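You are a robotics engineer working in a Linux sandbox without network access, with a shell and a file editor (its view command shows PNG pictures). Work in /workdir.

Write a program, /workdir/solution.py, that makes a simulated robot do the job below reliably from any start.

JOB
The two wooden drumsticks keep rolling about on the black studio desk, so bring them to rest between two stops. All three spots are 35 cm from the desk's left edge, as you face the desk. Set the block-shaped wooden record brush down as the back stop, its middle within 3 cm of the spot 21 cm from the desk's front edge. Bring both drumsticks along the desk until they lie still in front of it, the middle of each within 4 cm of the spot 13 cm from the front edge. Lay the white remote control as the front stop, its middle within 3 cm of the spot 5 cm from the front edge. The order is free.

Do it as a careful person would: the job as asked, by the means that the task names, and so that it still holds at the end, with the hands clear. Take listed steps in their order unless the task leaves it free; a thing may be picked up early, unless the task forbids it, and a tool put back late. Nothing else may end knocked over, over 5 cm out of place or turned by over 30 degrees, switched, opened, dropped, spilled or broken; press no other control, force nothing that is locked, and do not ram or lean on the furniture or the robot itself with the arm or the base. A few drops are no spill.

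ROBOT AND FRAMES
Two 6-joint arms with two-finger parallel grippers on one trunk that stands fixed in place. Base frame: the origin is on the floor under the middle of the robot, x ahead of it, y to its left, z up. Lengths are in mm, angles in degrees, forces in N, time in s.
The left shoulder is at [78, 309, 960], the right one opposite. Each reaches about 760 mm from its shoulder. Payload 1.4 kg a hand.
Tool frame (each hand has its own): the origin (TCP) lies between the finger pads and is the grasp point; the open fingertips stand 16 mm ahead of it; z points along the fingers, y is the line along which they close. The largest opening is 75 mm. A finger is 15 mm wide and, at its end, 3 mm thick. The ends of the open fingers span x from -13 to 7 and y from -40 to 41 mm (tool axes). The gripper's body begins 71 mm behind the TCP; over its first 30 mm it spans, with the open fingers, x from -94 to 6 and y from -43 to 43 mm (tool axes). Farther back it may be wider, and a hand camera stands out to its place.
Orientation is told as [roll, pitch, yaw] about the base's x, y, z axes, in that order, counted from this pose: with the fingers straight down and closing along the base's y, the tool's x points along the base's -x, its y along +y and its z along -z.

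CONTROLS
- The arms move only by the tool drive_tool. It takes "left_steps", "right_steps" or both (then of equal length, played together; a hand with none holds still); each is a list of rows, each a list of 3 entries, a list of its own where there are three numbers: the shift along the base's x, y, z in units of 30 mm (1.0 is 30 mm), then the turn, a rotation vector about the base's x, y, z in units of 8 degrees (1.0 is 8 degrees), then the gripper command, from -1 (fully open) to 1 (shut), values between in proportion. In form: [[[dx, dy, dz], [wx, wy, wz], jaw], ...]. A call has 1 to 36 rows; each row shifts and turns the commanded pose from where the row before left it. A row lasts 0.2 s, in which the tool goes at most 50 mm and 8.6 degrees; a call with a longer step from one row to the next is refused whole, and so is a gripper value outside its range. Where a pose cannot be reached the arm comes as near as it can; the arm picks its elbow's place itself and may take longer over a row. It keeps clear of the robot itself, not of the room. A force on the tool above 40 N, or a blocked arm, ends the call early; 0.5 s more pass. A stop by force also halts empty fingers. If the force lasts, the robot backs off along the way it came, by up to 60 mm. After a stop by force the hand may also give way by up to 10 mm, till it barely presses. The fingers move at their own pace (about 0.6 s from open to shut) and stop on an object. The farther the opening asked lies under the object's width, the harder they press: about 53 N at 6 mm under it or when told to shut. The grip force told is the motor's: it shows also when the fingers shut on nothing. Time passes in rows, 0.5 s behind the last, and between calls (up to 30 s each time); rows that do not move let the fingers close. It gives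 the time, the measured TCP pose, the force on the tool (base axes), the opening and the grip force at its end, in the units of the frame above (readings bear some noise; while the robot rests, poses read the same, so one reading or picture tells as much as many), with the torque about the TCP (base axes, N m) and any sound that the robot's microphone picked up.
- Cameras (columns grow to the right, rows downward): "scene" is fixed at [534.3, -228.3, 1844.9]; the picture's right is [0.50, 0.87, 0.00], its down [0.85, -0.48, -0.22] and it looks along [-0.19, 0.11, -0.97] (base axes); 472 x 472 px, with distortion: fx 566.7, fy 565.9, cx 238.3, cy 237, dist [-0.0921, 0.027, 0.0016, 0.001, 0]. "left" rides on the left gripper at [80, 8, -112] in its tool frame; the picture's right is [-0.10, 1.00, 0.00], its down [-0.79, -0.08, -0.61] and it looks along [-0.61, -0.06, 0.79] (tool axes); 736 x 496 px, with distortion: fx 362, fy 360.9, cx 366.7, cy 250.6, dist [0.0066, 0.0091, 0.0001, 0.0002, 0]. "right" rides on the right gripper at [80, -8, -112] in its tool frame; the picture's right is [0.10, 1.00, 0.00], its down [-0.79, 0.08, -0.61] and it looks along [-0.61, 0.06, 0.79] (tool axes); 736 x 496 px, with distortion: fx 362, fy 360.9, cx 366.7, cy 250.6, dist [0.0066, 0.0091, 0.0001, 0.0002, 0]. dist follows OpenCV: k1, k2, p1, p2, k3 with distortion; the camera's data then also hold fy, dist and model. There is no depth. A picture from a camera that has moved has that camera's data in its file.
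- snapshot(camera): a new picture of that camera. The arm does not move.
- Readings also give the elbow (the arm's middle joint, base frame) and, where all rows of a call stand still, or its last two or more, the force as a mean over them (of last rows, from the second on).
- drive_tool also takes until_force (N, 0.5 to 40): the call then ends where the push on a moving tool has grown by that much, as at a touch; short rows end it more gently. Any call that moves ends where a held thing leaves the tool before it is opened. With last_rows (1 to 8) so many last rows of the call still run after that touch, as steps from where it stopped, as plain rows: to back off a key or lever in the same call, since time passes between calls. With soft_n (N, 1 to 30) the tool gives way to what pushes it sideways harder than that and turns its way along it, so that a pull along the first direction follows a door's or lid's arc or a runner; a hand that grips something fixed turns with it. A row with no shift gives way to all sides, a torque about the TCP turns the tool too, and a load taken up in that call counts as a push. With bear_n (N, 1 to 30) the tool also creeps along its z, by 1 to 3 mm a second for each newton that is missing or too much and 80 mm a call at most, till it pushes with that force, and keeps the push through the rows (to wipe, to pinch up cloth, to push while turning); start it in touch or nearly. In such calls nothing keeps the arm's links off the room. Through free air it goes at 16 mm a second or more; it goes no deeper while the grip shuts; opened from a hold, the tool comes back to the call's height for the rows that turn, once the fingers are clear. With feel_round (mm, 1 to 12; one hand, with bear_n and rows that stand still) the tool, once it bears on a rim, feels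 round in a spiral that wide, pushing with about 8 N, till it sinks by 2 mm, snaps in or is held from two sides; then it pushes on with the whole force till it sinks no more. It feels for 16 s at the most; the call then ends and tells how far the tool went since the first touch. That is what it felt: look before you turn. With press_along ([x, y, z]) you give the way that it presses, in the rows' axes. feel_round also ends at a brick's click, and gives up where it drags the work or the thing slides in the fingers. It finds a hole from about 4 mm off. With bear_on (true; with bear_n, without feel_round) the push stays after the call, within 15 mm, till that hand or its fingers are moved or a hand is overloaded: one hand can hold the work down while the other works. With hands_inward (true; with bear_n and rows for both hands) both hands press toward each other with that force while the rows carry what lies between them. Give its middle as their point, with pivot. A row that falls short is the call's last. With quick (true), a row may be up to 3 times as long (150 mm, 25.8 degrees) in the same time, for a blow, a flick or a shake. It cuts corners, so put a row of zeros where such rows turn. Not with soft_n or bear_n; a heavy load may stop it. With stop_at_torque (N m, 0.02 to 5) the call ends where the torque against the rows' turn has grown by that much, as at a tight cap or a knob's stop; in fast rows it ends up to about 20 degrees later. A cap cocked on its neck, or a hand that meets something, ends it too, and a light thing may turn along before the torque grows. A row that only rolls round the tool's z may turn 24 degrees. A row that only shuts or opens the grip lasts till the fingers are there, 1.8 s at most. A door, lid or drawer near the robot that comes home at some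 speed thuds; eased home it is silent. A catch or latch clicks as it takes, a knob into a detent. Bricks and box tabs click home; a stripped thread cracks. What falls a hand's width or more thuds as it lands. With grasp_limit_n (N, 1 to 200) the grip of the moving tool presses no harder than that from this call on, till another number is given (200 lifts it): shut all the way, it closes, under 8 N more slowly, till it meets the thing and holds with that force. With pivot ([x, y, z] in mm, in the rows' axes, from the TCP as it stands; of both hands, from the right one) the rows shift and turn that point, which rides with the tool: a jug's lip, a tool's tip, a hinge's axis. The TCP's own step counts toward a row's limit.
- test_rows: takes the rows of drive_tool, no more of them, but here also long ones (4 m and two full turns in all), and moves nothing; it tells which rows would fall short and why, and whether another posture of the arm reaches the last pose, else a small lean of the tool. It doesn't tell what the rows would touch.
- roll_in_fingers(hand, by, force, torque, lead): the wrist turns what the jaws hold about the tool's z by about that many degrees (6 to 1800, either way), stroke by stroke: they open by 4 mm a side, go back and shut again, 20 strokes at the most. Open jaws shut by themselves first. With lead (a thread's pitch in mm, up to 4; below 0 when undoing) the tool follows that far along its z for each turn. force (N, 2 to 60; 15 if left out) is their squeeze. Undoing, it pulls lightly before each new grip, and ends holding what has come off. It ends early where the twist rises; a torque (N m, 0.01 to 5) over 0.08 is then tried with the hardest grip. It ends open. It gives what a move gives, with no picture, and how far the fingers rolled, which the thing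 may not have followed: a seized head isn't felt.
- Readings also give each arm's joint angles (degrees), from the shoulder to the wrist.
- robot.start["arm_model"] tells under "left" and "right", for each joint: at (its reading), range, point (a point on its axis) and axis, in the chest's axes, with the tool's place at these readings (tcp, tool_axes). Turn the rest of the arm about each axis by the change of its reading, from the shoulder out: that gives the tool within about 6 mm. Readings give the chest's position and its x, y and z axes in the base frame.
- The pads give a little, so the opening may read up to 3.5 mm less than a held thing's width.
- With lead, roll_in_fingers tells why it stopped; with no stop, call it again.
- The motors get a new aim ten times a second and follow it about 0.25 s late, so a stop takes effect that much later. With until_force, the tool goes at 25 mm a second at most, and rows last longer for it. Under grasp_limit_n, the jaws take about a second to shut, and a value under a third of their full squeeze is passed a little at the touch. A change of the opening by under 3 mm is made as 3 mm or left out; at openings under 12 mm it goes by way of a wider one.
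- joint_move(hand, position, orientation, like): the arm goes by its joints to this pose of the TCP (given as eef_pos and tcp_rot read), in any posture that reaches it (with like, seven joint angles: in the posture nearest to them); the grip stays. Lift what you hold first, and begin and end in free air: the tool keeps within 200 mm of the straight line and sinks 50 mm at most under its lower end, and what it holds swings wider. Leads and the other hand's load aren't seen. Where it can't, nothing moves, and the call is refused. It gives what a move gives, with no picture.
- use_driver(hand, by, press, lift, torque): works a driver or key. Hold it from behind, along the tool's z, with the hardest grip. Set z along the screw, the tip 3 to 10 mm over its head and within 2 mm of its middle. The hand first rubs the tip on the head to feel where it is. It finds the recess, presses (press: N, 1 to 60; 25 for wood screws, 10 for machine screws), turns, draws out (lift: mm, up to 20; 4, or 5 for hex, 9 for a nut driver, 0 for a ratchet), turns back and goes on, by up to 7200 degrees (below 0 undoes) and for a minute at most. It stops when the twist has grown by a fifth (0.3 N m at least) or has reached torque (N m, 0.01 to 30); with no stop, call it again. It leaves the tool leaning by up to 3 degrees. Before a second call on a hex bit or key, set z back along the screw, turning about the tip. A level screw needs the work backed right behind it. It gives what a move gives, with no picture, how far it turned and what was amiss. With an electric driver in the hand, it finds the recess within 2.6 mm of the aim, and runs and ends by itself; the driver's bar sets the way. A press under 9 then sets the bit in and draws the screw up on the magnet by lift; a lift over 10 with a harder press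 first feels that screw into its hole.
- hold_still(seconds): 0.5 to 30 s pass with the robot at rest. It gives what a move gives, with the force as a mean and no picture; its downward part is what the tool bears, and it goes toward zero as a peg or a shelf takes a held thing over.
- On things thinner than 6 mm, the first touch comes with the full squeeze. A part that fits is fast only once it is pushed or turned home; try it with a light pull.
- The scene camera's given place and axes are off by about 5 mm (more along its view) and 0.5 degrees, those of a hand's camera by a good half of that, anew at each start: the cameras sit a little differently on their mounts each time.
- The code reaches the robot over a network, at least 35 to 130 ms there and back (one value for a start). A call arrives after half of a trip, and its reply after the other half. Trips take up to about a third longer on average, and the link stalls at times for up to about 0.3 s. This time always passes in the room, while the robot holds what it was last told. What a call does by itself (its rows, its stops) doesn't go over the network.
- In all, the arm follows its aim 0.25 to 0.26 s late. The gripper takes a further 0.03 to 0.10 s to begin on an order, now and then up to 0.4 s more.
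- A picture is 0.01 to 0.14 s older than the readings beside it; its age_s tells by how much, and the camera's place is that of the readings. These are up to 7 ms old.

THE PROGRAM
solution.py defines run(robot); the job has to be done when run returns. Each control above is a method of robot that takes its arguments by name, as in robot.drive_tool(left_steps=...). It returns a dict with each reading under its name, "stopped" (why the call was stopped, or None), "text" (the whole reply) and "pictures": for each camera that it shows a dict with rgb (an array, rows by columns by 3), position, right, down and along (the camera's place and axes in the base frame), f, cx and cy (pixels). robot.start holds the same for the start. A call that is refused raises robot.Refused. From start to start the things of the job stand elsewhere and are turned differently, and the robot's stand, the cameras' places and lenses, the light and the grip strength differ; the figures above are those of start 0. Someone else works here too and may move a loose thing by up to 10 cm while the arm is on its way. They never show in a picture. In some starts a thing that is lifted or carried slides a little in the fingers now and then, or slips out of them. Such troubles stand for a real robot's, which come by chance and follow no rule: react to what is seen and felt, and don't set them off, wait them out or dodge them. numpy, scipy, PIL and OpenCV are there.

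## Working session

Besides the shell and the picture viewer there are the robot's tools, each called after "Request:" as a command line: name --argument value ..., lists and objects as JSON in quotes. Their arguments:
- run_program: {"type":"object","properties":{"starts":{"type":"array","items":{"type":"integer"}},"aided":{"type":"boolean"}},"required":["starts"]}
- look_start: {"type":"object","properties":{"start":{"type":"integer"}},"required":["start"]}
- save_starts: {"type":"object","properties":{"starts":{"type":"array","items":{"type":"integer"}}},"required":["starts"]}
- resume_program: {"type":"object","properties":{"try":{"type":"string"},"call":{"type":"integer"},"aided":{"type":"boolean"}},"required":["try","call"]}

Start 0 reads:
t: 0.0
left_eef_pos: [282.2, 427.7, 961.9]
left_tcp_rot: [0.5, 0.7, 0.0]
left_force: [0.6, 0.4, 0.4]
left_moment: [-0.01, -0.04, -0.02]
left_grip_width: 75.0
left_finger_force: 0.0
left_joint angles: [-25.3, 5.6, 0.0, 102.9, 71.9, 90.7, -25.2]
left_elbow: [102.2, 320.0, 1223.1]
right_eef_pos: [326.1, -220.7, 966.6]
right_tcp_rot: [0.5, -0.1, 0.1]
right_force: [0.6, -0.3, 0.4]
right_moment: [0.03, -0.02, 0.0]
right_grip_width: 75.0
right_finger_force: 0.0
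right_joint angles: [14.1, 10.4, 0.0, 96.3, 73.1, 89.5, 14.0]
right_elbow: [124.9, -284.1, 1220.1]
chest position: [-0.0, 0.1, 959.9]
chest axes: [[1.0, -0.0002, 0.0], [0.0002, 1.0, 0.0], [0.0, 0.0, 1.0]]
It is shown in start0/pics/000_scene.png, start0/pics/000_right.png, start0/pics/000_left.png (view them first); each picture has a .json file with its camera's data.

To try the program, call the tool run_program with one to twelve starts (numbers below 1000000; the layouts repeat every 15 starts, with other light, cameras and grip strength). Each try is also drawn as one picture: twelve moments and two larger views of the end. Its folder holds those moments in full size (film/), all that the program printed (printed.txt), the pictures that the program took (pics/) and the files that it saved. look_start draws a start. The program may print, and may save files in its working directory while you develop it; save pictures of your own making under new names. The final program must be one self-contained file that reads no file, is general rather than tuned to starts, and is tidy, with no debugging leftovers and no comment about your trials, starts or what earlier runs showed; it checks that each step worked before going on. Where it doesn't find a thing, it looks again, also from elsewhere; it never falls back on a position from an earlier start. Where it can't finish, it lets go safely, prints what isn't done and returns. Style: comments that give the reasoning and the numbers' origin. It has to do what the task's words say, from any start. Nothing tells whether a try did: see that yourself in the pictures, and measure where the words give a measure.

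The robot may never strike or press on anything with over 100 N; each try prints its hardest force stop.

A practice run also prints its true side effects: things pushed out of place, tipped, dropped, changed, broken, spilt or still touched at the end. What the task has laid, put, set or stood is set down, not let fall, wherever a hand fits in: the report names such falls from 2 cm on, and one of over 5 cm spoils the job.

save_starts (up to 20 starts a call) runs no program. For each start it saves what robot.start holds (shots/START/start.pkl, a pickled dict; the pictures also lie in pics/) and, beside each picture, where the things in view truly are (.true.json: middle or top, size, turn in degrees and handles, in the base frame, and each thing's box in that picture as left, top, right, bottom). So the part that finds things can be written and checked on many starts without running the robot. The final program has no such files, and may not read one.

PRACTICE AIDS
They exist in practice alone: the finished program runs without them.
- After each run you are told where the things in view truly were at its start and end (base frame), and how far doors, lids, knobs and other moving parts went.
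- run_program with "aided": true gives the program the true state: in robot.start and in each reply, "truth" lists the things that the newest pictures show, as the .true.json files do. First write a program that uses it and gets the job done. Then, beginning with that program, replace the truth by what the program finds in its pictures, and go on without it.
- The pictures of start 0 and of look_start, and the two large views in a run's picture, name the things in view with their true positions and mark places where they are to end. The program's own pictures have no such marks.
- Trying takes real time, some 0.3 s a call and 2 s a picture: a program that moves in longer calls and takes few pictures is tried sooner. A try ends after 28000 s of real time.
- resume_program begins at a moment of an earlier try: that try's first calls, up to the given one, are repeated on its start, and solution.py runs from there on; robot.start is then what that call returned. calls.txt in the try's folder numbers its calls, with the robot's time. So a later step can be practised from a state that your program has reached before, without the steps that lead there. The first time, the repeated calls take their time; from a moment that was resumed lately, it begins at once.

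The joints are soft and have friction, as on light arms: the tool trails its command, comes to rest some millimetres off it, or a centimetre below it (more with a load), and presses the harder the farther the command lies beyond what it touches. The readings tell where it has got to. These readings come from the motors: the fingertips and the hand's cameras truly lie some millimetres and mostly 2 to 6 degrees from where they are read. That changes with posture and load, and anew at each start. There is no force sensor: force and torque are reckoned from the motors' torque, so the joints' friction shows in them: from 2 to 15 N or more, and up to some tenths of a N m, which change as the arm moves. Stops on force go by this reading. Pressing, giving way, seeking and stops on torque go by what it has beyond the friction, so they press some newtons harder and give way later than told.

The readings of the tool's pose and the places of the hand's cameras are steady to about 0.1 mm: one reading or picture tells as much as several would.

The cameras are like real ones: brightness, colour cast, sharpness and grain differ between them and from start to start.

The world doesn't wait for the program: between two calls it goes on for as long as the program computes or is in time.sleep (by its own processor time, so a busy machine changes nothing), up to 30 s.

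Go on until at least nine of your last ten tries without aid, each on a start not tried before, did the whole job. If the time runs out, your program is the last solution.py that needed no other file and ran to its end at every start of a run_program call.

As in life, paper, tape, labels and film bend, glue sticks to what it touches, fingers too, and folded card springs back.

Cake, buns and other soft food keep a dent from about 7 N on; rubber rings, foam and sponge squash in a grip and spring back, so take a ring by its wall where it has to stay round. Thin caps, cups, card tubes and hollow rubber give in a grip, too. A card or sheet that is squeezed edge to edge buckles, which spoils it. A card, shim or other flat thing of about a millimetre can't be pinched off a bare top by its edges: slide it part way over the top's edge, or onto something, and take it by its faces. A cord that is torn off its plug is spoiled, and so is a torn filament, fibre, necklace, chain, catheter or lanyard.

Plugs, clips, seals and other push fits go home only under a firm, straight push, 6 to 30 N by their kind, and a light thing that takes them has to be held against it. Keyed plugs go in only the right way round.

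```bash
cd /workdir; ls -laR . | head -50; cat start0/pics/*.json; nproc; free -g; python3 -V; python3 -c "import cv2, scipy, numpy; print(cv2.__version__, scipy.__version__, numpy.__version__)"; pip list 2>/dev/null
```

```text
.:
total 16
drwxr-xr-x  4 agent agent 4096 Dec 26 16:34 .
drwxr-xr-x 22 root  root  4096 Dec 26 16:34 ..
drwxr-xr-x  2 agent agent 4096 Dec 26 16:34 pics
drwxr-xr-x  3 agent agent 4096 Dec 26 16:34 start0

./pics:
total 8
drwxr-xr-x 2 agent agent 4096 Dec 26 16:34 .
drwxr-xr-x 4 agent agent 4096 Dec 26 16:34 ..

./start0:
total 12
drwxr-xr-x 3 agent agent 4096 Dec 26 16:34 .
drwxr-xr-x 4 agent agent 4096 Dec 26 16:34 ..
drwxr-xr-x 2 agent agent 4096 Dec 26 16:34 pics

./start0/pics:
total 1248
drwxr-xr-x 2 agent agent   4096 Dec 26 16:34 .
drwxr-xr-x 3 agent agent   4096 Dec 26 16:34 ..
-rw-r--r-- 1 agent agent    273 Jan  1  1970 000_left.json
-rw-r--r-- 1 agent agent 427146 Jan  1  1970 000_left.png
-rw-r--r-- 1 agent agent    274 Jan  1  1970 000_right.json
-rw-r--r-- 1 agent agent 489198 Jan  1  1970 000_right.png
-rw-r--r-- 1 agent agent    272 Jan  1  1970 000_scene.json
-rw-r--r-- 1 agent agent 333144 Jan  1  1970 000_scene.png
{"position": [204.2, 435.1, 1073.6], "right": [0.0951, 0.9955, 0.0084], "down": [0.795, -0.0811, 0.6012], "along": [0.5991, -0.0505, -0.7991], "f": 362.0, "cx": 366.7, "cy": 250.6, "fy": 360.9, "dist": [0.0066, 0.0091, 0.0001, 0.0002, 0], "model": "radial", "age_s": 0.053}{"position": [245.8, -229.6, 1077.7], "right": [-0.1014, 0.9947, 0.0105], "down": [0.7858, 0.0736, 0.6142], "along": [0.6102, 0.0706, -0.7891], "f": 362.0, "cx": 366.7, "cy": 250.6, "fy": 360.9, "dist": [0.0066, 0.0091, 0.0001, 0.0002, 0], "model": "radial", "age_s": 0.045}{"position": [534.3, -228.3, 1844.9], "right": [0.4962, 0.8682, 0.0], "down":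 [0.8463, -0.4837, -0.2233], "along": [-0.1939, 0.1108, -0.9748], "f": 566.7, "cx": 238.3, "cy": 237.0, "fy": 565.9, "dist": [-0.0921, 0.027, 0.0016, 0.001, 0], "model": "radial", "age_s": 0.075}2
               total        used        free      shared  buff/cache   available
Mem:               3           0           3           0           0           3
Swap:              0           0           0
Python 3.13.15
4.12.0 1.16.1 2.3.5
```

View /workdir/start0/pics/000_scene.png

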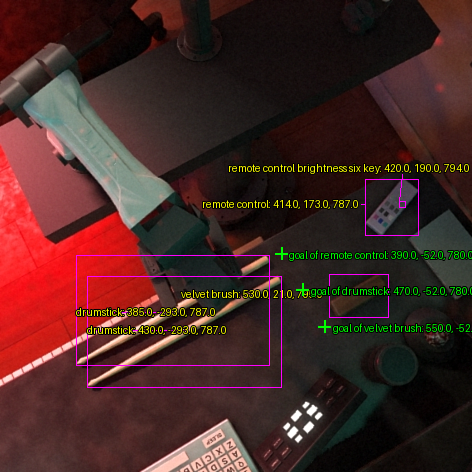

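View /workdir/start0/pics/000_right.png

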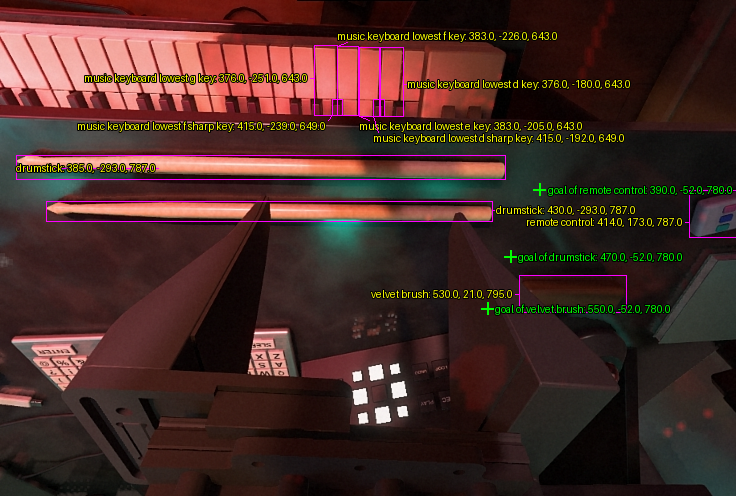

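View /workdir/start0/pics/000_left.png

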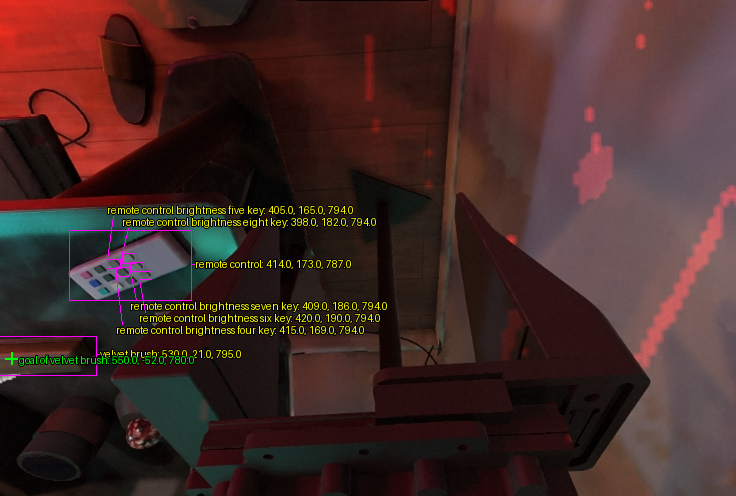

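Request:
save_starts --starts '[0,1,2,3,4,5,6,7,8,9,10,11,12,13,14]'

```text
shots/0: start.pkl, pics/000_scene.true.json, pics/000_right.true.json, pics/000_left.true.json
shots/1: start.pkl, pics/000_scene.true.json, pics/000_right.true.json, pics/000_left.true.json
shots/2: start.pkl, pics/000_scene.true.json, pics/000_right.true.json, pics/000_left.true.json
shots/3: start.pkl, pics/000_scene.true.json, pics/000_right.true.json, pics/000_left.true.json
shots/4: start.pkl, pics/000_scene.true.json, pics/000_right.true.json, pics/000_left.true.json
shots/5: start.pkl, pics/000_scene.true.json, pics/000_right.true.json, pics/000_left.true.json
shots/6: start.pkl, pics/000_scene.true.json, pics/000_right.true.json, pics/000_left.true.json
shots/7: start.pkl, pics/000_scene.true.json, pics/000_right.true.json, pics/000_left.true.json
shots/8: start.pkl, pics/000_scene.true.json, pics/000_right.true.json, pics/000_left.true.json
shots/9: start.pkl, pics/000_scene.true.json, pics/000_right.true.json, pics/000_left.true.json
shots/10: start.pkl, pics/000_scene.true.json, pics/000_right.true.json, pics/000_left.true.json
shots/11: start.pkl, pics/000_scene.true.json, pics/000_right.true.json, pics/000_left.true.json
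shots/12: start.pkl, pics/000_scene.true.json, pics/000_right.true.json, pics/000_left.true.json
shots/13: start.pkl, pics/000_scene.true.json, pics/000_right.true.json, pics/000_left.true.json
shots/14: start.pkl, pics/000_scene.true.json, pics/000_right.true.json, pics/000_left.true.json
```

```bash
cd /workdir; ls -R shots/0; cat shots/0/pics/000_scene.true.json; echo; cat shots/0/pics/000_right.true.json; echo; python3 -c "
import pickle
d=pickle.load(open('shots/0/start.pkl','rb'))
for k,v in d.items():
    if k=='pictures':
        for c,p in v.items(): print(c,{a:(b if a!='rgb' else b.shape) for a,b in p.items()})
    else: print(k,':',v)
"
```

```text
shots/0:
pics
start.pkl

shots/0/pics:
000_left.json
000_left.png
000_left.true.json
000_right.json
000_right.png
000_right.true.json
000_scene.json
000_scene.png
000_scene.true.json
{"time_s": 0.0, "things": [{"name": "velvet brush", "centre": [530.0, 21.0, 795.0], "size": [110.0, 35.0, 30.0], "yaw": -90.0, "tilt": 0, "foot_top_z": [780.0, 810.0], "box": [329, 274, 388, 317]}, {"name": "studio desk", "top": [490.0, -520.0, 780.0], "size": [1440.0, 250.0], "yaw": -90.0}, {"name": "drumstick", "centre": [430.0, -293.0, 787.0], "size": [405.0, 14.0, 14.0], "yaw": -90.0, "tilt": 0, "foot_top_z": [780.0, 794.0], "box": [87, 276, 281, 387]}, {"name": "drumstick", "centre": [385.0, -293.0, 787.0], "size": [405.0, 14.0, 14.0], "yaw": -90.0, "tilt": 0, "foot_top_z": [780.0, 794.0], "box": [76, 255, 269, 365]}, {"name": "remote control", "centre": [414.0, 173.0, 787.0], "size": [40.0, 120.0, 14.0], "yaw": -160.0, "tilt": 0, "foot_top_z": [780.0, 794.0], "box": [365, 179, 418, 235]}, {"name": "remote control brightness eight key", "centre": [398.0, 182.0, 794.0], "handles": [[398.0, 182.0, 796.0]], "moves": "slides", "axis":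 [0.0, 0.0, -1.0], "now": -0.0, "shut_open": [0.0, 1.0]}, {"name": "remote control brightness seven key", "centre": [409.0, 186.0, 794.0], "handles": [[409.0, 186.0, 796.0]], "moves": "slides", "axis": [0.0, 0.0, -1.0], "now": -0.0, "shut_open": [0.0, 1.0]}, {"name": "remote control brightness six key", "centre": [420.0, 190.0, 794.0], "handles": [[420.0, 190.0, 796.0]], "moves": "slides", "axis": [0.0, 0.0, -1.0], "now": -0.0, "shut_open": [0.0, 1.0], "box": [399, 201, 405, 207]}, {"name": "remote control brightness five key", "centre": [405.0, 165.0, 794.0], "handles": [[405.0, 165.0, 796.0]], "moves": "slides", "axis": [0.0, 0.0, -1.0], "now": -0.0, "shut_open": [0.0, 1.0]}, {"name": "music keyboard lowest f key", "centre": [383.0, -226.0, 643.0], "handles": [[340.0, -227.0, 650.0]], "moves": "turns", "axis": [0.0, -1.0, 0.0], "pivot": [480.0, -227.0, 642.0], "now": -0.0, "shut_open": [0.0, 4.0]}, {"name": "music keyboard lowest g key", "centre": [376.0, -251.0, 643.0], "handles": [[340.0, -251.0, 650.0]], "moves": "turns", "axis": [0.0, -1.0, 0.0], "pivot": [480.0, -251.0, 642.0], "now": -0.0, "shut_open": [0.0, 4.0]}, {"name": "music keyboard lowest e key", "centre": [383.0, -205.0, 643.0], "handles": [[340.0, -204.0, 650.0]], "moves": "turns", "axis": [0.0, -1.0, 0.0], "pivot": [480.0, -204.0, 642.0], "now": -0.0, "shut_open": [0.0, 4.0]}, {"name": "remote control brightness four key", "centre": [415.0, 169.0, 794.0], "handles": [[415.0, 169.0, 796.0]], "moves": "slides", "axis": [0.0, 0.0, -1.0], "now": -0.0, "shut_open": [0.0, 1.0]}, {"name": "music keyboard lowest d key", "centre": [376.0, -180.0, 643.0], "handles": [[340.0, -180.0, 650.0]], "moves": "turns", "axis": [0.0, -1.0, 0.0], "pivot": [480.0, -180.0, 642.0], "now": -0.0, "shut_open": [0.0, 4.0]}, {"name":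 "music keyboard lowest f sharp key", "centre": [415.0, -239.0, 649.0], "handles": [[385.0, -239.0, 661.0]], "moves": "turns", "axis": [0.0, -1.0, 0.0], "pivot": [480.0, -227.0, 642.0], "now": -0.0, "shut_open": [0.0, 4.0]}, {"name": "music keyboard lowest d sharp key", "centre": [415.0, -192.0, 649.0], "handles": [[385.0, -192.0, 661.0]], "moves": "turns", "axis": [0.0, -1.0, 0.0], "pivot": [480.0, -180.0, 642.0], "now": -0.0, "shut_open": [0.0, 4.0]}]}
{"time_s": 0.0, "things": [{"name": "velvet brush", "centre": [530.0, 21.0, 795.0], "size": [110.0, 35.0, 30.0], "yaw": -90.0, "tilt": 0, "foot_top_z": [780.0, 810.0], "box": [519, 275, 626, 312]}, {"name": "studio desk", "top": [490.0, -520.0, 780.0], "size": [1440.0, 250.0], "yaw": -90.0}, {"name": "drumstick", "centre": [430.0, -293.0, 787.0], "size": [405.0, 14.0, 14.0], "yaw": -90.0, "tilt": 0, "foot_top_z": [780.0, 794.0], "box": [46, 201, 492, 221]}, {"name": "drumstick", "centre": [385.0, -293.0, 787.0], "size": [405.0, 14.0, 14.0], "yaw": -90.0, "tilt": 0, "foot_top_z": [780.0, 794.0], "box": [16, 155, 505, 179]}, {"name": "remote control", "centre": [414.0, 173.0, 787.0], "size": [40.0, 120.0, 14.0], "yaw": -160.0, "tilt": 0, "foot_top_z": [780.0, 794.0], "box": [689, 190, 742, 237]}, {"name": "remote control brightness eight key", "centre": [398.0, 182.0, 794.0], "handles": [[398.0, 182.0, 796.0]], "moves": "slides", "axis": [0.0, 0.0, -1.0], "now": -0.0, "shut_open": [0.0, 1.0]}, {"name": "remote control brightness seven key", "centre": [409.0, 186.0, 794.0], "handles": [[409.0, 186.0, 796.0]], "moves": "slides", "axis": [0.0, 0.0, -1.0], "now": -0.0, "shut_open": [0.0, 1.0]}, {"name": "remote control brightness six key", "centre": [420.0, 190.0, 794.0], "handles": [[420.0, 190.0, 796.0]], "moves": "slides",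 "axis": [0.0, 0.0, -1.0], "now": -0.0, "shut_open": [0.0, 1.0]}, {"name": "remote control brightness five key", "centre": [405.0, 165.0, 794.0], "handles": [[405.0, 165.0, 796.0]], "moves": "slides", "axis": [0.0, 0.0, -1.0], "now": -0.0, "shut_open": [0.0, 1.0]}, {"name": "music keyboard lowest f key", "centre": [383.0, -226.0, 643.0], "handles": [[340.0, -227.0, 650.0]], "moves": "turns", "axis": [0.0, -1.0, 0.0], "pivot": [480.0, -227.0, 642.0], "now": -0.0, "shut_open": [0.0, 4.0], "box": [337, 46, 358, 115]}, {"name": "music keyboard lowest g key", "centre": [376.0, -251.0, 643.0], "handles": [[340.0, -251.0, 650.0]], "moves": "turns", "axis": [0.0, -1.0, 0.0], "pivot": [480.0, -251.0, 642.0], "now": -0.0, "shut_open": [0.0, 4.0], "box": [314, 45, 337, 115]}, {"name": "music keyboard lowest e key", "centre": [383.0, -205.0, 643.0], "handles": [[340.0, -204.0, 650.0]], "moves": "turns", "axis": [0.0, -1.0, 0.0], "pivot": [480.0, -204.0, 642.0], "now": -0.0, "shut_open": [0.0, 4.0], "box": [359, 47, 380, 116]}, {"name": "remote control brightness four key", "centre": [415.0, 169.0, 794.0], "handles": [[415.0, 169.0, 796.0]], "moves": "slides", "axis": [0.0, 0.0, -1.0], "now": -0.0, "shut_open": [0.0, 1.0]}, {"name": "music keyboard lowest d key", "centre": [376.0, -180.0, 643.0], "handles": [[340.0, -180.0, 650.0]], "moves": "turns", "axis": [0.0, -1.0, 0.0], "pivot": [480.0, -180.0, 642.0], "now": -0.0, "shut_open": [0.0, 4.0], "box": [379, 47, 403, 116]}, {"name": "music keyboard lowest f sharp key", "centre": [415.0, -239.0, 649.0], "handles": [[385.0, -239.0, 661.0]], "moves": "turns", "axis": [0.0, -1.0, 0.0], "pivot": [480.0, -227.0, 642.0], "now": -0.0, "shut_open": [0.0, 4.0], "box": [332, 99, 342, 115]}, {"name": "music keyboard lowest d sharp key", "centre":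 [415.0, -192.0, 649.0], "handles": [[385.0, -192.0, 661.0]], "moves": "turns", "axis": [0.0, -1.0, 0.0], "pivot": [480.0, -180.0, 642.0], "now": -0.0, "shut_open": [0.0, 4.0], "box": [373, 99, 384, 116]}]}
stopped : None
text : t: 0.0
left_eef_pos: [282.2, 427.7, 961.9]
left_tcp_rot: [0.5, 0.7, 0.0]
left_force: [0.6, 0.4, 0.4]
left_moment: [-0.01, -0.04, -0.02]
left_grip_width: 75.0
left_finger_force: 0.0
left_joint angles: [-25.3, 5.6, 0.0, 102.9, 71.9, 90.7, -25.2]
left_elbow: [102.2, 320.0, 1223.1]
right_eef_pos: [326.1, -220.7, 966.6]
right_tcp_rot: [0.5, -0.1, 0.1]
right_force: [0.6, -0.3, 0.4]
right_moment: [0.03, -0.02, 0.0]
right_grip_width: 75.0
right_finger_force: 0.0
right_joint angles: [14.1, 10.4, 0.0, 96.3, 73.1, 89.5, 14.0]
right_elbow: [124.9, -284.1, 1220.1]
chest position: [-0.0, 0.1, 959.9]
chest axes: [[1.0, -0.0002, 0.0], [0.0002, 1.0, 0.0], [0.0, 0.0, 1.0]]
t : 0.0
left_eef_pos : [282.2, 427.7, 961.9]
left_tcp_rot : [0.5, 0.7, 0.0]
left_force : [0.6, 0.4, 0.4]
left_moment : [-0.01, -0.04, -0.02]
left_grip_width : 75.0
left_finger_force : 0.0
left_joint angles : [-25.3, 5.6, 0.0, 102.9, 71.9, 90.7, -25.2]
left_elbow : [102.2, 320.0, 1223.1]
right_eef_pos : [326.1, -220.7, 966.6]
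right_tcp_rot : [0.5, -0.1, 0.1]
right_force : [0.6, -0.3, 0.4]
right_moment : [0.03, -0.02, 0.0]
right_grip_width : 75.0
right_finger_force : 0.0
right_joint angles : [14.1, 10.4, 0.0, 96.3, 73.1, 89.5, 14.0]
right_elbow : [124.9, -284.1, 1220.1]
chest position : [-0.0, 0.1, 959.9]
chest axes : [[1.0, -0.0002, 0.0], [0.0002, 1.0, 0.0], [0.0, 0.0, 1.0]]
scene {'position': array([ 534.3, -228.3, 1844.9]), 'right': array([0.4962, 0.8682, 0.    ]), 'down': array([ 0.8463, -0.4837, -0.2233]), 'along': array([-0.1939,  0.1108, -0.9748]), 'f': 566.7, 'cx': 238.3, 'cy': 237.0, 'fy': 565.9, 'dist': array([-0.0921,  0.027 ,  0.0016,  0.001 ,  0.    ]), 'model': 'radial', 'age_s': 0.075, 'rgb': (472, 472, 3)}
right {'position': array([ 245.8, -229.6, 1077.7]), 'right': array([-0.1014,  0.9947,  0.0105]), 'down': array([0.7858, 0.0736, 0.6142]), 'along': array([ 0.6102,  0.0706, -0.7891]), 'f': 362.0, 'cx': 366.7, 'cy': 250.6, 'fy': 360.9, 'dist': array([0.0066, 0.0091, 0.0001, 0.0002, 0.    ]), 'model': 'radial', 'age_s': 0.045, 'rgb': (496, 736, 3)}
left {'position': array([ 204.2,  435.1, 1073.6]), 'right': array([0.0951, 0.9955, 0.0084]), 'down': array([ 0.795 , -0.0811,  0.6012]), 'along': array([ 0.5991, -0.0505, -0.7991]), 'f': 362.0, 'cx': 366.7, 'cy': 250.6, 'fy': 360.9, 'dist': array([0.0066, 0.0091, 0.0001, 0.0002, 0.    ]), 'model': 'radial', 'age_s': 0.053, 'rgb': (496, 736, 3)}
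arm_model : {'left': {'at': [-25.27, 5.63, 0.0, 102.94, 71.9, 90.73, -25.21], 'range': [[-148.0, 173.0], [-88.0, 118.0], [0.0, 0.0], [2.0, 175.0], [-88.0, 88.0], [2.0, 178.0], [-118.0, 118.0]], 'point': [[60.0, 300.0, -40.9], [78.1, 308.5, 0.0], [78.1, 308.5, 0.0], [101.5, 319.6, 262.7], [328.8, 426.9, 241.6], [364.0, 443.5, 167.2], [327.8, 426.9, 132.3]], 'axis': [[0.0, 0.0, -1.0], [-0.4268, 0.9043, 0.0], [0.0, 0.0, 0.0], [-0.4268, 0.9043, 0.0], [-0.4268, 0.9043, 0.0], [0.9043, 0.4268, -0.0082], [0.0128, -0.008, 0.9999]], 'slides': [False, False, False, False, False, False, False], 'tcp': [282.1, 427.9, 1.9], 'tool_axes': [[-0.9999, -0.001, 0.0128], [-0.0009, 1.0, 0.008], [-0.0128, 0.008, -0.9999]]}, 'right': {'at': [14.12, 10.36, 0.0, 96.31, 73.11, 89.51, 13.96], 'range': [[-148.0, 173.0], [-88.0, 118.0], [0.0, 0.0], [2.0, 175.0], [-88.0, 88.0], [2.0, 178.0], [-118.0, 118.0]], 'point': [[60.0, -300.0, -40.9], [79.4, -295.1, 0.0], [79.4, -295.1, 0.0], [125.4, -283.5, 259.7], [369.7, -222.1, 246.9], [408.3, -212.4, 173.1], [370.1, -221.7, 137.6]], 'axis': [[0.0, 0.0, 1.0], [-0.2439, 0.9698, 0.0], [0.0, 0.0, 0.0], [-0.2439, 0.9698, 0.0], [-0.2439, 0.9698, 0.0], [-0.9698, -0.2439, -0.0039], [0.0017, 0.0092, -1.0]], 'slides': [False, False, False, False, False, False, False], 'tcp': [326.3, -220.6, 6.6], 'tool_axes': [[-1.0, -0.0027, -0.0017], [-0.0027, 1.0, 0.0092], [0.0017, 0.0092, -1.0]]}}
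```

```bash
cd /workdir; cat > summ.py <<'E'
import pickle, json, glob, sys, numpy as np
from PIL import Image
for s in map(int, sys.argv[1:]):
    d=pickle.load(open(f'shots/{s}/start.pkl','rb'))
    th={}
    for c in ['scene','right','left']:
        for t in json.load(open(f'shots/{s}/pics/000_{c}.true.json'))['things']:
            if 'key' in t['name'].split()[-1]: continue
            th[(t['name'],tuple(t.get('centre',t.get('top'))))]=t
    print('==',s,'L',d['left_eef_pos'],'R',d['right_eef_pos'],'cam',d['pictures']['scene']['position'],d['pictures']['scene']['along'], d['pictures']['scene']['f'], d['pictures']['scene']['rgb'].shape, d['chest position'])
    for k,t in sorted(th.items()): print('   ',k,t.get('size'),t.get('yaw'),t.get('tilt'))
E
python3 summ.py $(seq 0 14)
python3 -c "
from PIL import Image
for c,(w,h),n in [('scene',(472,472),4),('right',(736,496),3),('left',(736,496),3)]:
    m=Image.new('RGB',(w*n,h*((15+n-1)//n)))
    for s in range(15): m.paste(Image.open(f'shots/{s}/pics/000_{c}.png'),(w*(s%n),h*(s//n)))
    m.save(f'm_{c}.png')
"
```

```text
== 0 L [282.2, 427.7, 961.9] R [326.1, -220.7, 966.6] cam [ 534.3 -228.3 1844.9] [-0.1939  0.1108 -0.9748] 566.7 (472, 472, 3) [-0.0, 0.1, 959.9]
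    ('drumstick', (385.0, -293.0, 787.0)) [405.0, 14.0, 14.0] -90.0 0
    ('drumstick', (430.0, -293.0, 787.0)) [405.0, 14.0, 14.0] -90.0 0
    ('remote control', (414.0, 173.0, 787.0)) [40.0, 120.0, 14.0] -160.0 0
    ('studio desk', (490.0, -520.0, 780.0)) [1440.0, 250.0] -90.0 None
    ('velvet brush', (530.0, 21.0, 795.0)) [110.0, 35.0, 30.0] -90.0 0
== 1 L [313.1, 107.8, 966.2] R [318.1, -231.4, 966.3] cam [ 643.6  -28.9 1758.4] [-0.3483 -0.1022 -0.9318] 447.1 (472, 472, 3) [0.0, 0.1, 960.0]
    ('drumstick', (394.0, -249.0, 787.0)) [405.0, 14.0, 14.0] 91.0 0
    ('drumstick', (430.0, -293.0, 787.0)) [405.0, 14.0, 14.0] -90.0 0
    ('remote control', (386.0, 208.0, 787.0)) [40.0, 120.0, 14.0] -160.0 0
    ('studio desk', (490.0, -520.0, 780.0)) [1440.0, 250.0] -90.0 None
    ('velvet brush', (525.0, 18.0, 795.0)) [110.0, 35.0, 30.0] -90.0 0
== 2 L [279.4, 436.3, 963.4] R [318.7, -229.4, 966.3] cam [ 659.1 -144.8 1823.1] [-0.3445  0.0426 -0.9378] 463.5 (472, 472, 3) [0.1, -0.1, 959.8]
    ('drumstick', (385.0, -293.0, 787.0)) [405.0, 14.0, 14.0] -90.0 0
    ('drumstick', (462.0, -237.0, 787.0)) [405.0, 14.0, 14.0] 94.0 0
    ('remote control', (410.0, 226.0, 787.0)) [40.0, 120.0, 14.0] -160.0 0
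    ('studio desk', (490.0, -520.0, 780.0)) [1440.0, 250.0] -90.0 None
    ('velvet brush', (461.0, 79.0, 795.0)) [110.0, 35.0, 30.0] -90.0 0
== 3 L [319.1, 95.2, 967.3] R [312.9, -236.7, 1023.9] cam [ 458.7  -42.7 1788.8] [-0.1235 -0.1097 -0.9863] 554.7 (472, 472, 3) [0.0, 0.0, 960.1]
    ('drumstick', (385.0, -293.0, 787.0)) [405.0, 14.0, 14.0] -90.0 0
    ('drumstick', (424.0, -277.0, 787.0)) [405.0, 14.0, 14.0] -92.0 0
    ('remote control', (398.0, 191.0, 787.0)) [40.0, 120.0, 14.0] -160.0 0
    ('studio desk', (490.0, -520.0, 780.0)) [1440.0, 250.0] -90.0 None
    ('velvet brush', (521.0, 6.0, 795.0)) [110.0, 35.0, 30.0] -90.0 0
== 4 L [267.2, 55.4, 967.2] R [301.6, -254.7, 966.3] cam [ 554.5  -15.6 1726.1] [-0.2468 -0.1693 -0.9542] 509.0 (472, 472, 3) [0.0, -0.2, 960.0]
    ('drumstick', (385.0, -293.0, 787.0)) [405.0, 14.0, 14.0] -90.0 0
    ('drumstick', (430.0, -293.0, 787.0)) [405.0, 14.0, 14.0] -90.0 0
    ('remote control', (400.0, 101.0, 787.0)) [40.0, 120.0, 14.0] -160.0 0
    ('studio desk', (490.0, -520.0, 780.0)) [1440.0, 250.0] -90.0 None
    ('velvet brush', (493.0, -56.0, 795.0)) [110.0, 35.0, 30.0] -90.0 0
== 5 L [259.5, 81.9, 1010.4] R [287.4, -169.8, 986.0] cam [ 522.6 -110.4 1750.3] [-0.1464 -0.0515 -0.9879] 494.3 (472, 472, 3) [-0.2, -0.1, 959.9]
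    ('drumstick', (385.0, -293.0, 787.0)) [405.0, 14.0, 14.0] -90.0 0
    ('drumstick', (430.0, -293.0, 787.0)) [405.0, 14.0, 14.0] -90.0 0
    ('remote control', (381.0, 110.0, 787.0)) [40.0, 120.0, 14.0] -160.0 0
    ('studio desk', (490.0, -520.0, 780.0)) [1440.0, 250.0] -90.0 None
    ('velvet brush', (558.0, -7.0, 795.0)) [110.0, 35.0, 30.0] -90.0 0
== 6 L [284.8, 435.0, 964.4] R [328.1, -217.4, 966.2] cam [ 716.5   29.1 1809.4] [-0.3673 -0.1628 -0.9157] 546.3 (472, 472, 3) [-0.0, 0.0, 960.2]
    ('drumstick', (385.0, -293.0, 787.0)) [405.0, 14.0, 14.0] -90.0 0
    ('drumstick', (440.0, -222.0, 787.0)) [405.0, 14.0, 14.0] 82.0 0
    ('remote control', (384.0, 149.0, 787.0)) [40.0, 120.0, 14.0] -160.0 0
    ('studio desk', (490.0, -520.0, 780.0)) [1440.0, 250.0] -90.0 None
    ('velvet brush', (541.0, 71.0, 795.0)) [110.0, 35.0, 30.0] -90.0 0
== 7 L [319.0, 89.0, 967.7] R [302.0, -252.8, 1029.8] cam [ 519.7 -100.3 1798.5] [-0.1751 -0.074  -0.9818] 459.6 (472, 472, 3) [-0.0, 0.0, 960.0]
    ('drumstick', (381.0, -292.0, 787.0)) [405.0, 14.0, 14.0] 91.0 0
    ('drumstick', (465.0, -325.0, 787.0)) [405.0, 14.0, 14.0] -92.0 0
    ('remote control', (384.0, 159.0, 787.0)) [40.0, 120.0, 14.0] -160.0 0
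    ('studio desk', (490.0, -570.0, 780.0)) [1440.0, 250.0] -90.0 None
    ('velvet brush', (555.0, 25.0, 795.0)) [110.0, 35.0, 30.0] -90.0 0
== 8 L [271.2, 36.7, 967.2] R [333.4, -210.4, 966.2] cam [ 504.5 -314.4 1736. ] [-0.0901  0.198  -0.9761] 445.5 (472, 472, 3) [-0.1, 0.1, 960.0]
    ('drumstick', (385.0, -293.0, 787.0)) [405.0, 14.0, 14.0] -90.0 0
    ('drumstick', (430.0, -293.0, 787.0)) [405.0, 14.0, 14.0] -90.0 0
    ('remote control', (388.0, 96.0, 787.0)) [40.0, 120.0, 14.0] -160.0 0
    ('studio desk', (490.0, -520.0, 780.0)) [1440.0, 250.0] -90.0 None
    ('velvet brush', (494.0, -72.0, 795.0)) [110.0, 35.0, 30.0] -90.0 0
== 9 L [316.3, 105.9, 967.2] R [347.0, -254.3, 966.6] cam [ 451.5  157.8 1765.4] [-0.1125 -0.2266 -0.9675] 498.9 (472, 472, 3) [0.0, -0.1, 959.9]
    ('drumstick', (385.0, -293.0, 787.0)) [405.0, 14.0, 14.0] -90.0 0
    ('drumstick', (440.0, -275.0, 787.0)) [405.0, 14.0, 14.0] -86.0 0
    ('remote control', (392.0, 220.0, 787.0)) [40.0, 120.0, 14.0] -160.0 0
    ('studio desk', (490.0, -520.0, 780.0)) [1440.0, 250.0] -90.0 None
    ('velvet brush', (500.0, -79.0, 795.0)) [110.0, 35.0, 30.0] -90.0 0
== 10 L [269.7, 46.4, 1004.1] R [297.9, -257.3, 966.4] cam [ 533.6 -253.8 1773.9] [-0.2557  0.1096 -0.9605] 506.8 (472, 472, 3) [0.1, 0.1, 960.2]
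    ('drumstick', (383.0, -336.0, 787.0)) [405.0, 14.0, 14.0] -95.0 0
    ('drumstick', (430.0, -343.0, 787.0)) [405.0, 14.0, 14.0] -90.0 0
    ('remote control', (417.0, 120.0, 787.0)) [40.0, 120.0, 14.0] -160.0 0
    ('studio desk', (490.0, -570.0, 780.0)) [1440.0, 250.0] -90.0 None
    ('velvet brush', (373.0, -40.0, 795.0)) [110.0, 35.0, 30.0] -90.0 0
== 11 L [283.4, 432.4, 964.9] R [317.1, -233.9, 986.6] cam [ 626.5  119.7 1832.6] [-0.2701 -0.2429 -0.9317] 573.5 (472, 472, 3) [0.1, 0.0, 959.9]
    ('drumstick', (366.0, -239.0, 787.0)) [405.0, 14.0, 14.0] 93.0 0
    ('drumstick', (430.0, -293.0, 787.0)) [405.0, 14.0, 14.0] -90.0 0
    ('remote control', (378.0, 178.0, 787.0)) [40.0, 120.0, 14.0] -160.0 0
    ('studio desk', (490.0, -520.0, 780.0)) [1440.0, 250.0] -90.0 None
    ('velvet brush', (513.0, 72.0, 795.0)) [110.0, 35.0, 30.0] -90.0 0
== 12 L [267.9, 48.4, 967.9] R [317.5, -235.6, 966.7] cam [ 482.2 -264.  1783. ] [-0.1256  0.1089 -0.9861] 493.3 (472, 472, 3) [0.0, 0.0, 960.0]
    ('drumstick', (385.0, -343.0, 787.0)) [405.0, 14.0, 14.0] -90.0 0
    ('drumstick', (446.0, -315.0, 787.0)) [405.0, 14.0, 14.0] 83.0 0
    ('remote control', (389.0, 139.0, 787.0)) [40.0, 120.0, 14.0] -160.0 0
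    ('studio desk', (490.0, -570.0, 780.0)) [1440.0, 250.0] -90.0 None
    ('velvet brush', (532.0, -41.0, 795.0)) [110.0, 35.0, 30.0] -90.0 0
== 13 L [286.1, 429.5, 992.3] R [298.1, -151.8, 966.4] cam [ 614.9 -121.  1838.3] [-0.2831 -0.0245 -0.9588] 508.7 (472, 472, 3) [0.0, 0.2, 960.1]
    ('drumstick', (385.0, -293.0, 787.0)) [405.0, 14.0, 14.0] -90.0 0
    ('drumstick', (439.0, -253.0, 787.0)) [405.0, 14.0, 14.0] 98.0 0
    ('music keyboard mod wheel', (390.0, -113.0, 644.0)) None None None
    ('remote control', (379.0, 146.0, 787.0)) [40.0, 120.0, 14.0] -160.0 0
    ('studio desk', (490.0, -520.0, 780.0)) [1440.0, 250.0] -90.0 None
    ('velvet brush', (473.0, 67.0, 795.0)) [110.0, 35.0, 30.0] -90.0 0
== 14 L [271.7, 36.3, 967.3] R [304.3, -250.6, 995.2] cam [ 452.6   80.8 1772.2] [-0.1205 -0.1637 -0.9791] 496.8 (472, 472, 3) [0.0, 0.1, 960.1]
    ('drumstick', (384.0, -257.0, 787.0)) [405.0, 14.0, 14.0] 89.0 0
    ('drumstick', (430.0, -292.0, 787.0)) [405.0, 14.0, 14.0] -90.0 0
    ('remote control', (410.0, 183.0, 787.0)) [40.0, 120.0, 14.0] -160.0 0
    ('studio desk', (490.0, -520.0, 780.0)) [1440.0, 250.0] -90.0 None
    ('velvet brush', (473.0, -85.0, 795.0)) [110.0, 35.0, 30.0] -90.0 0
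```

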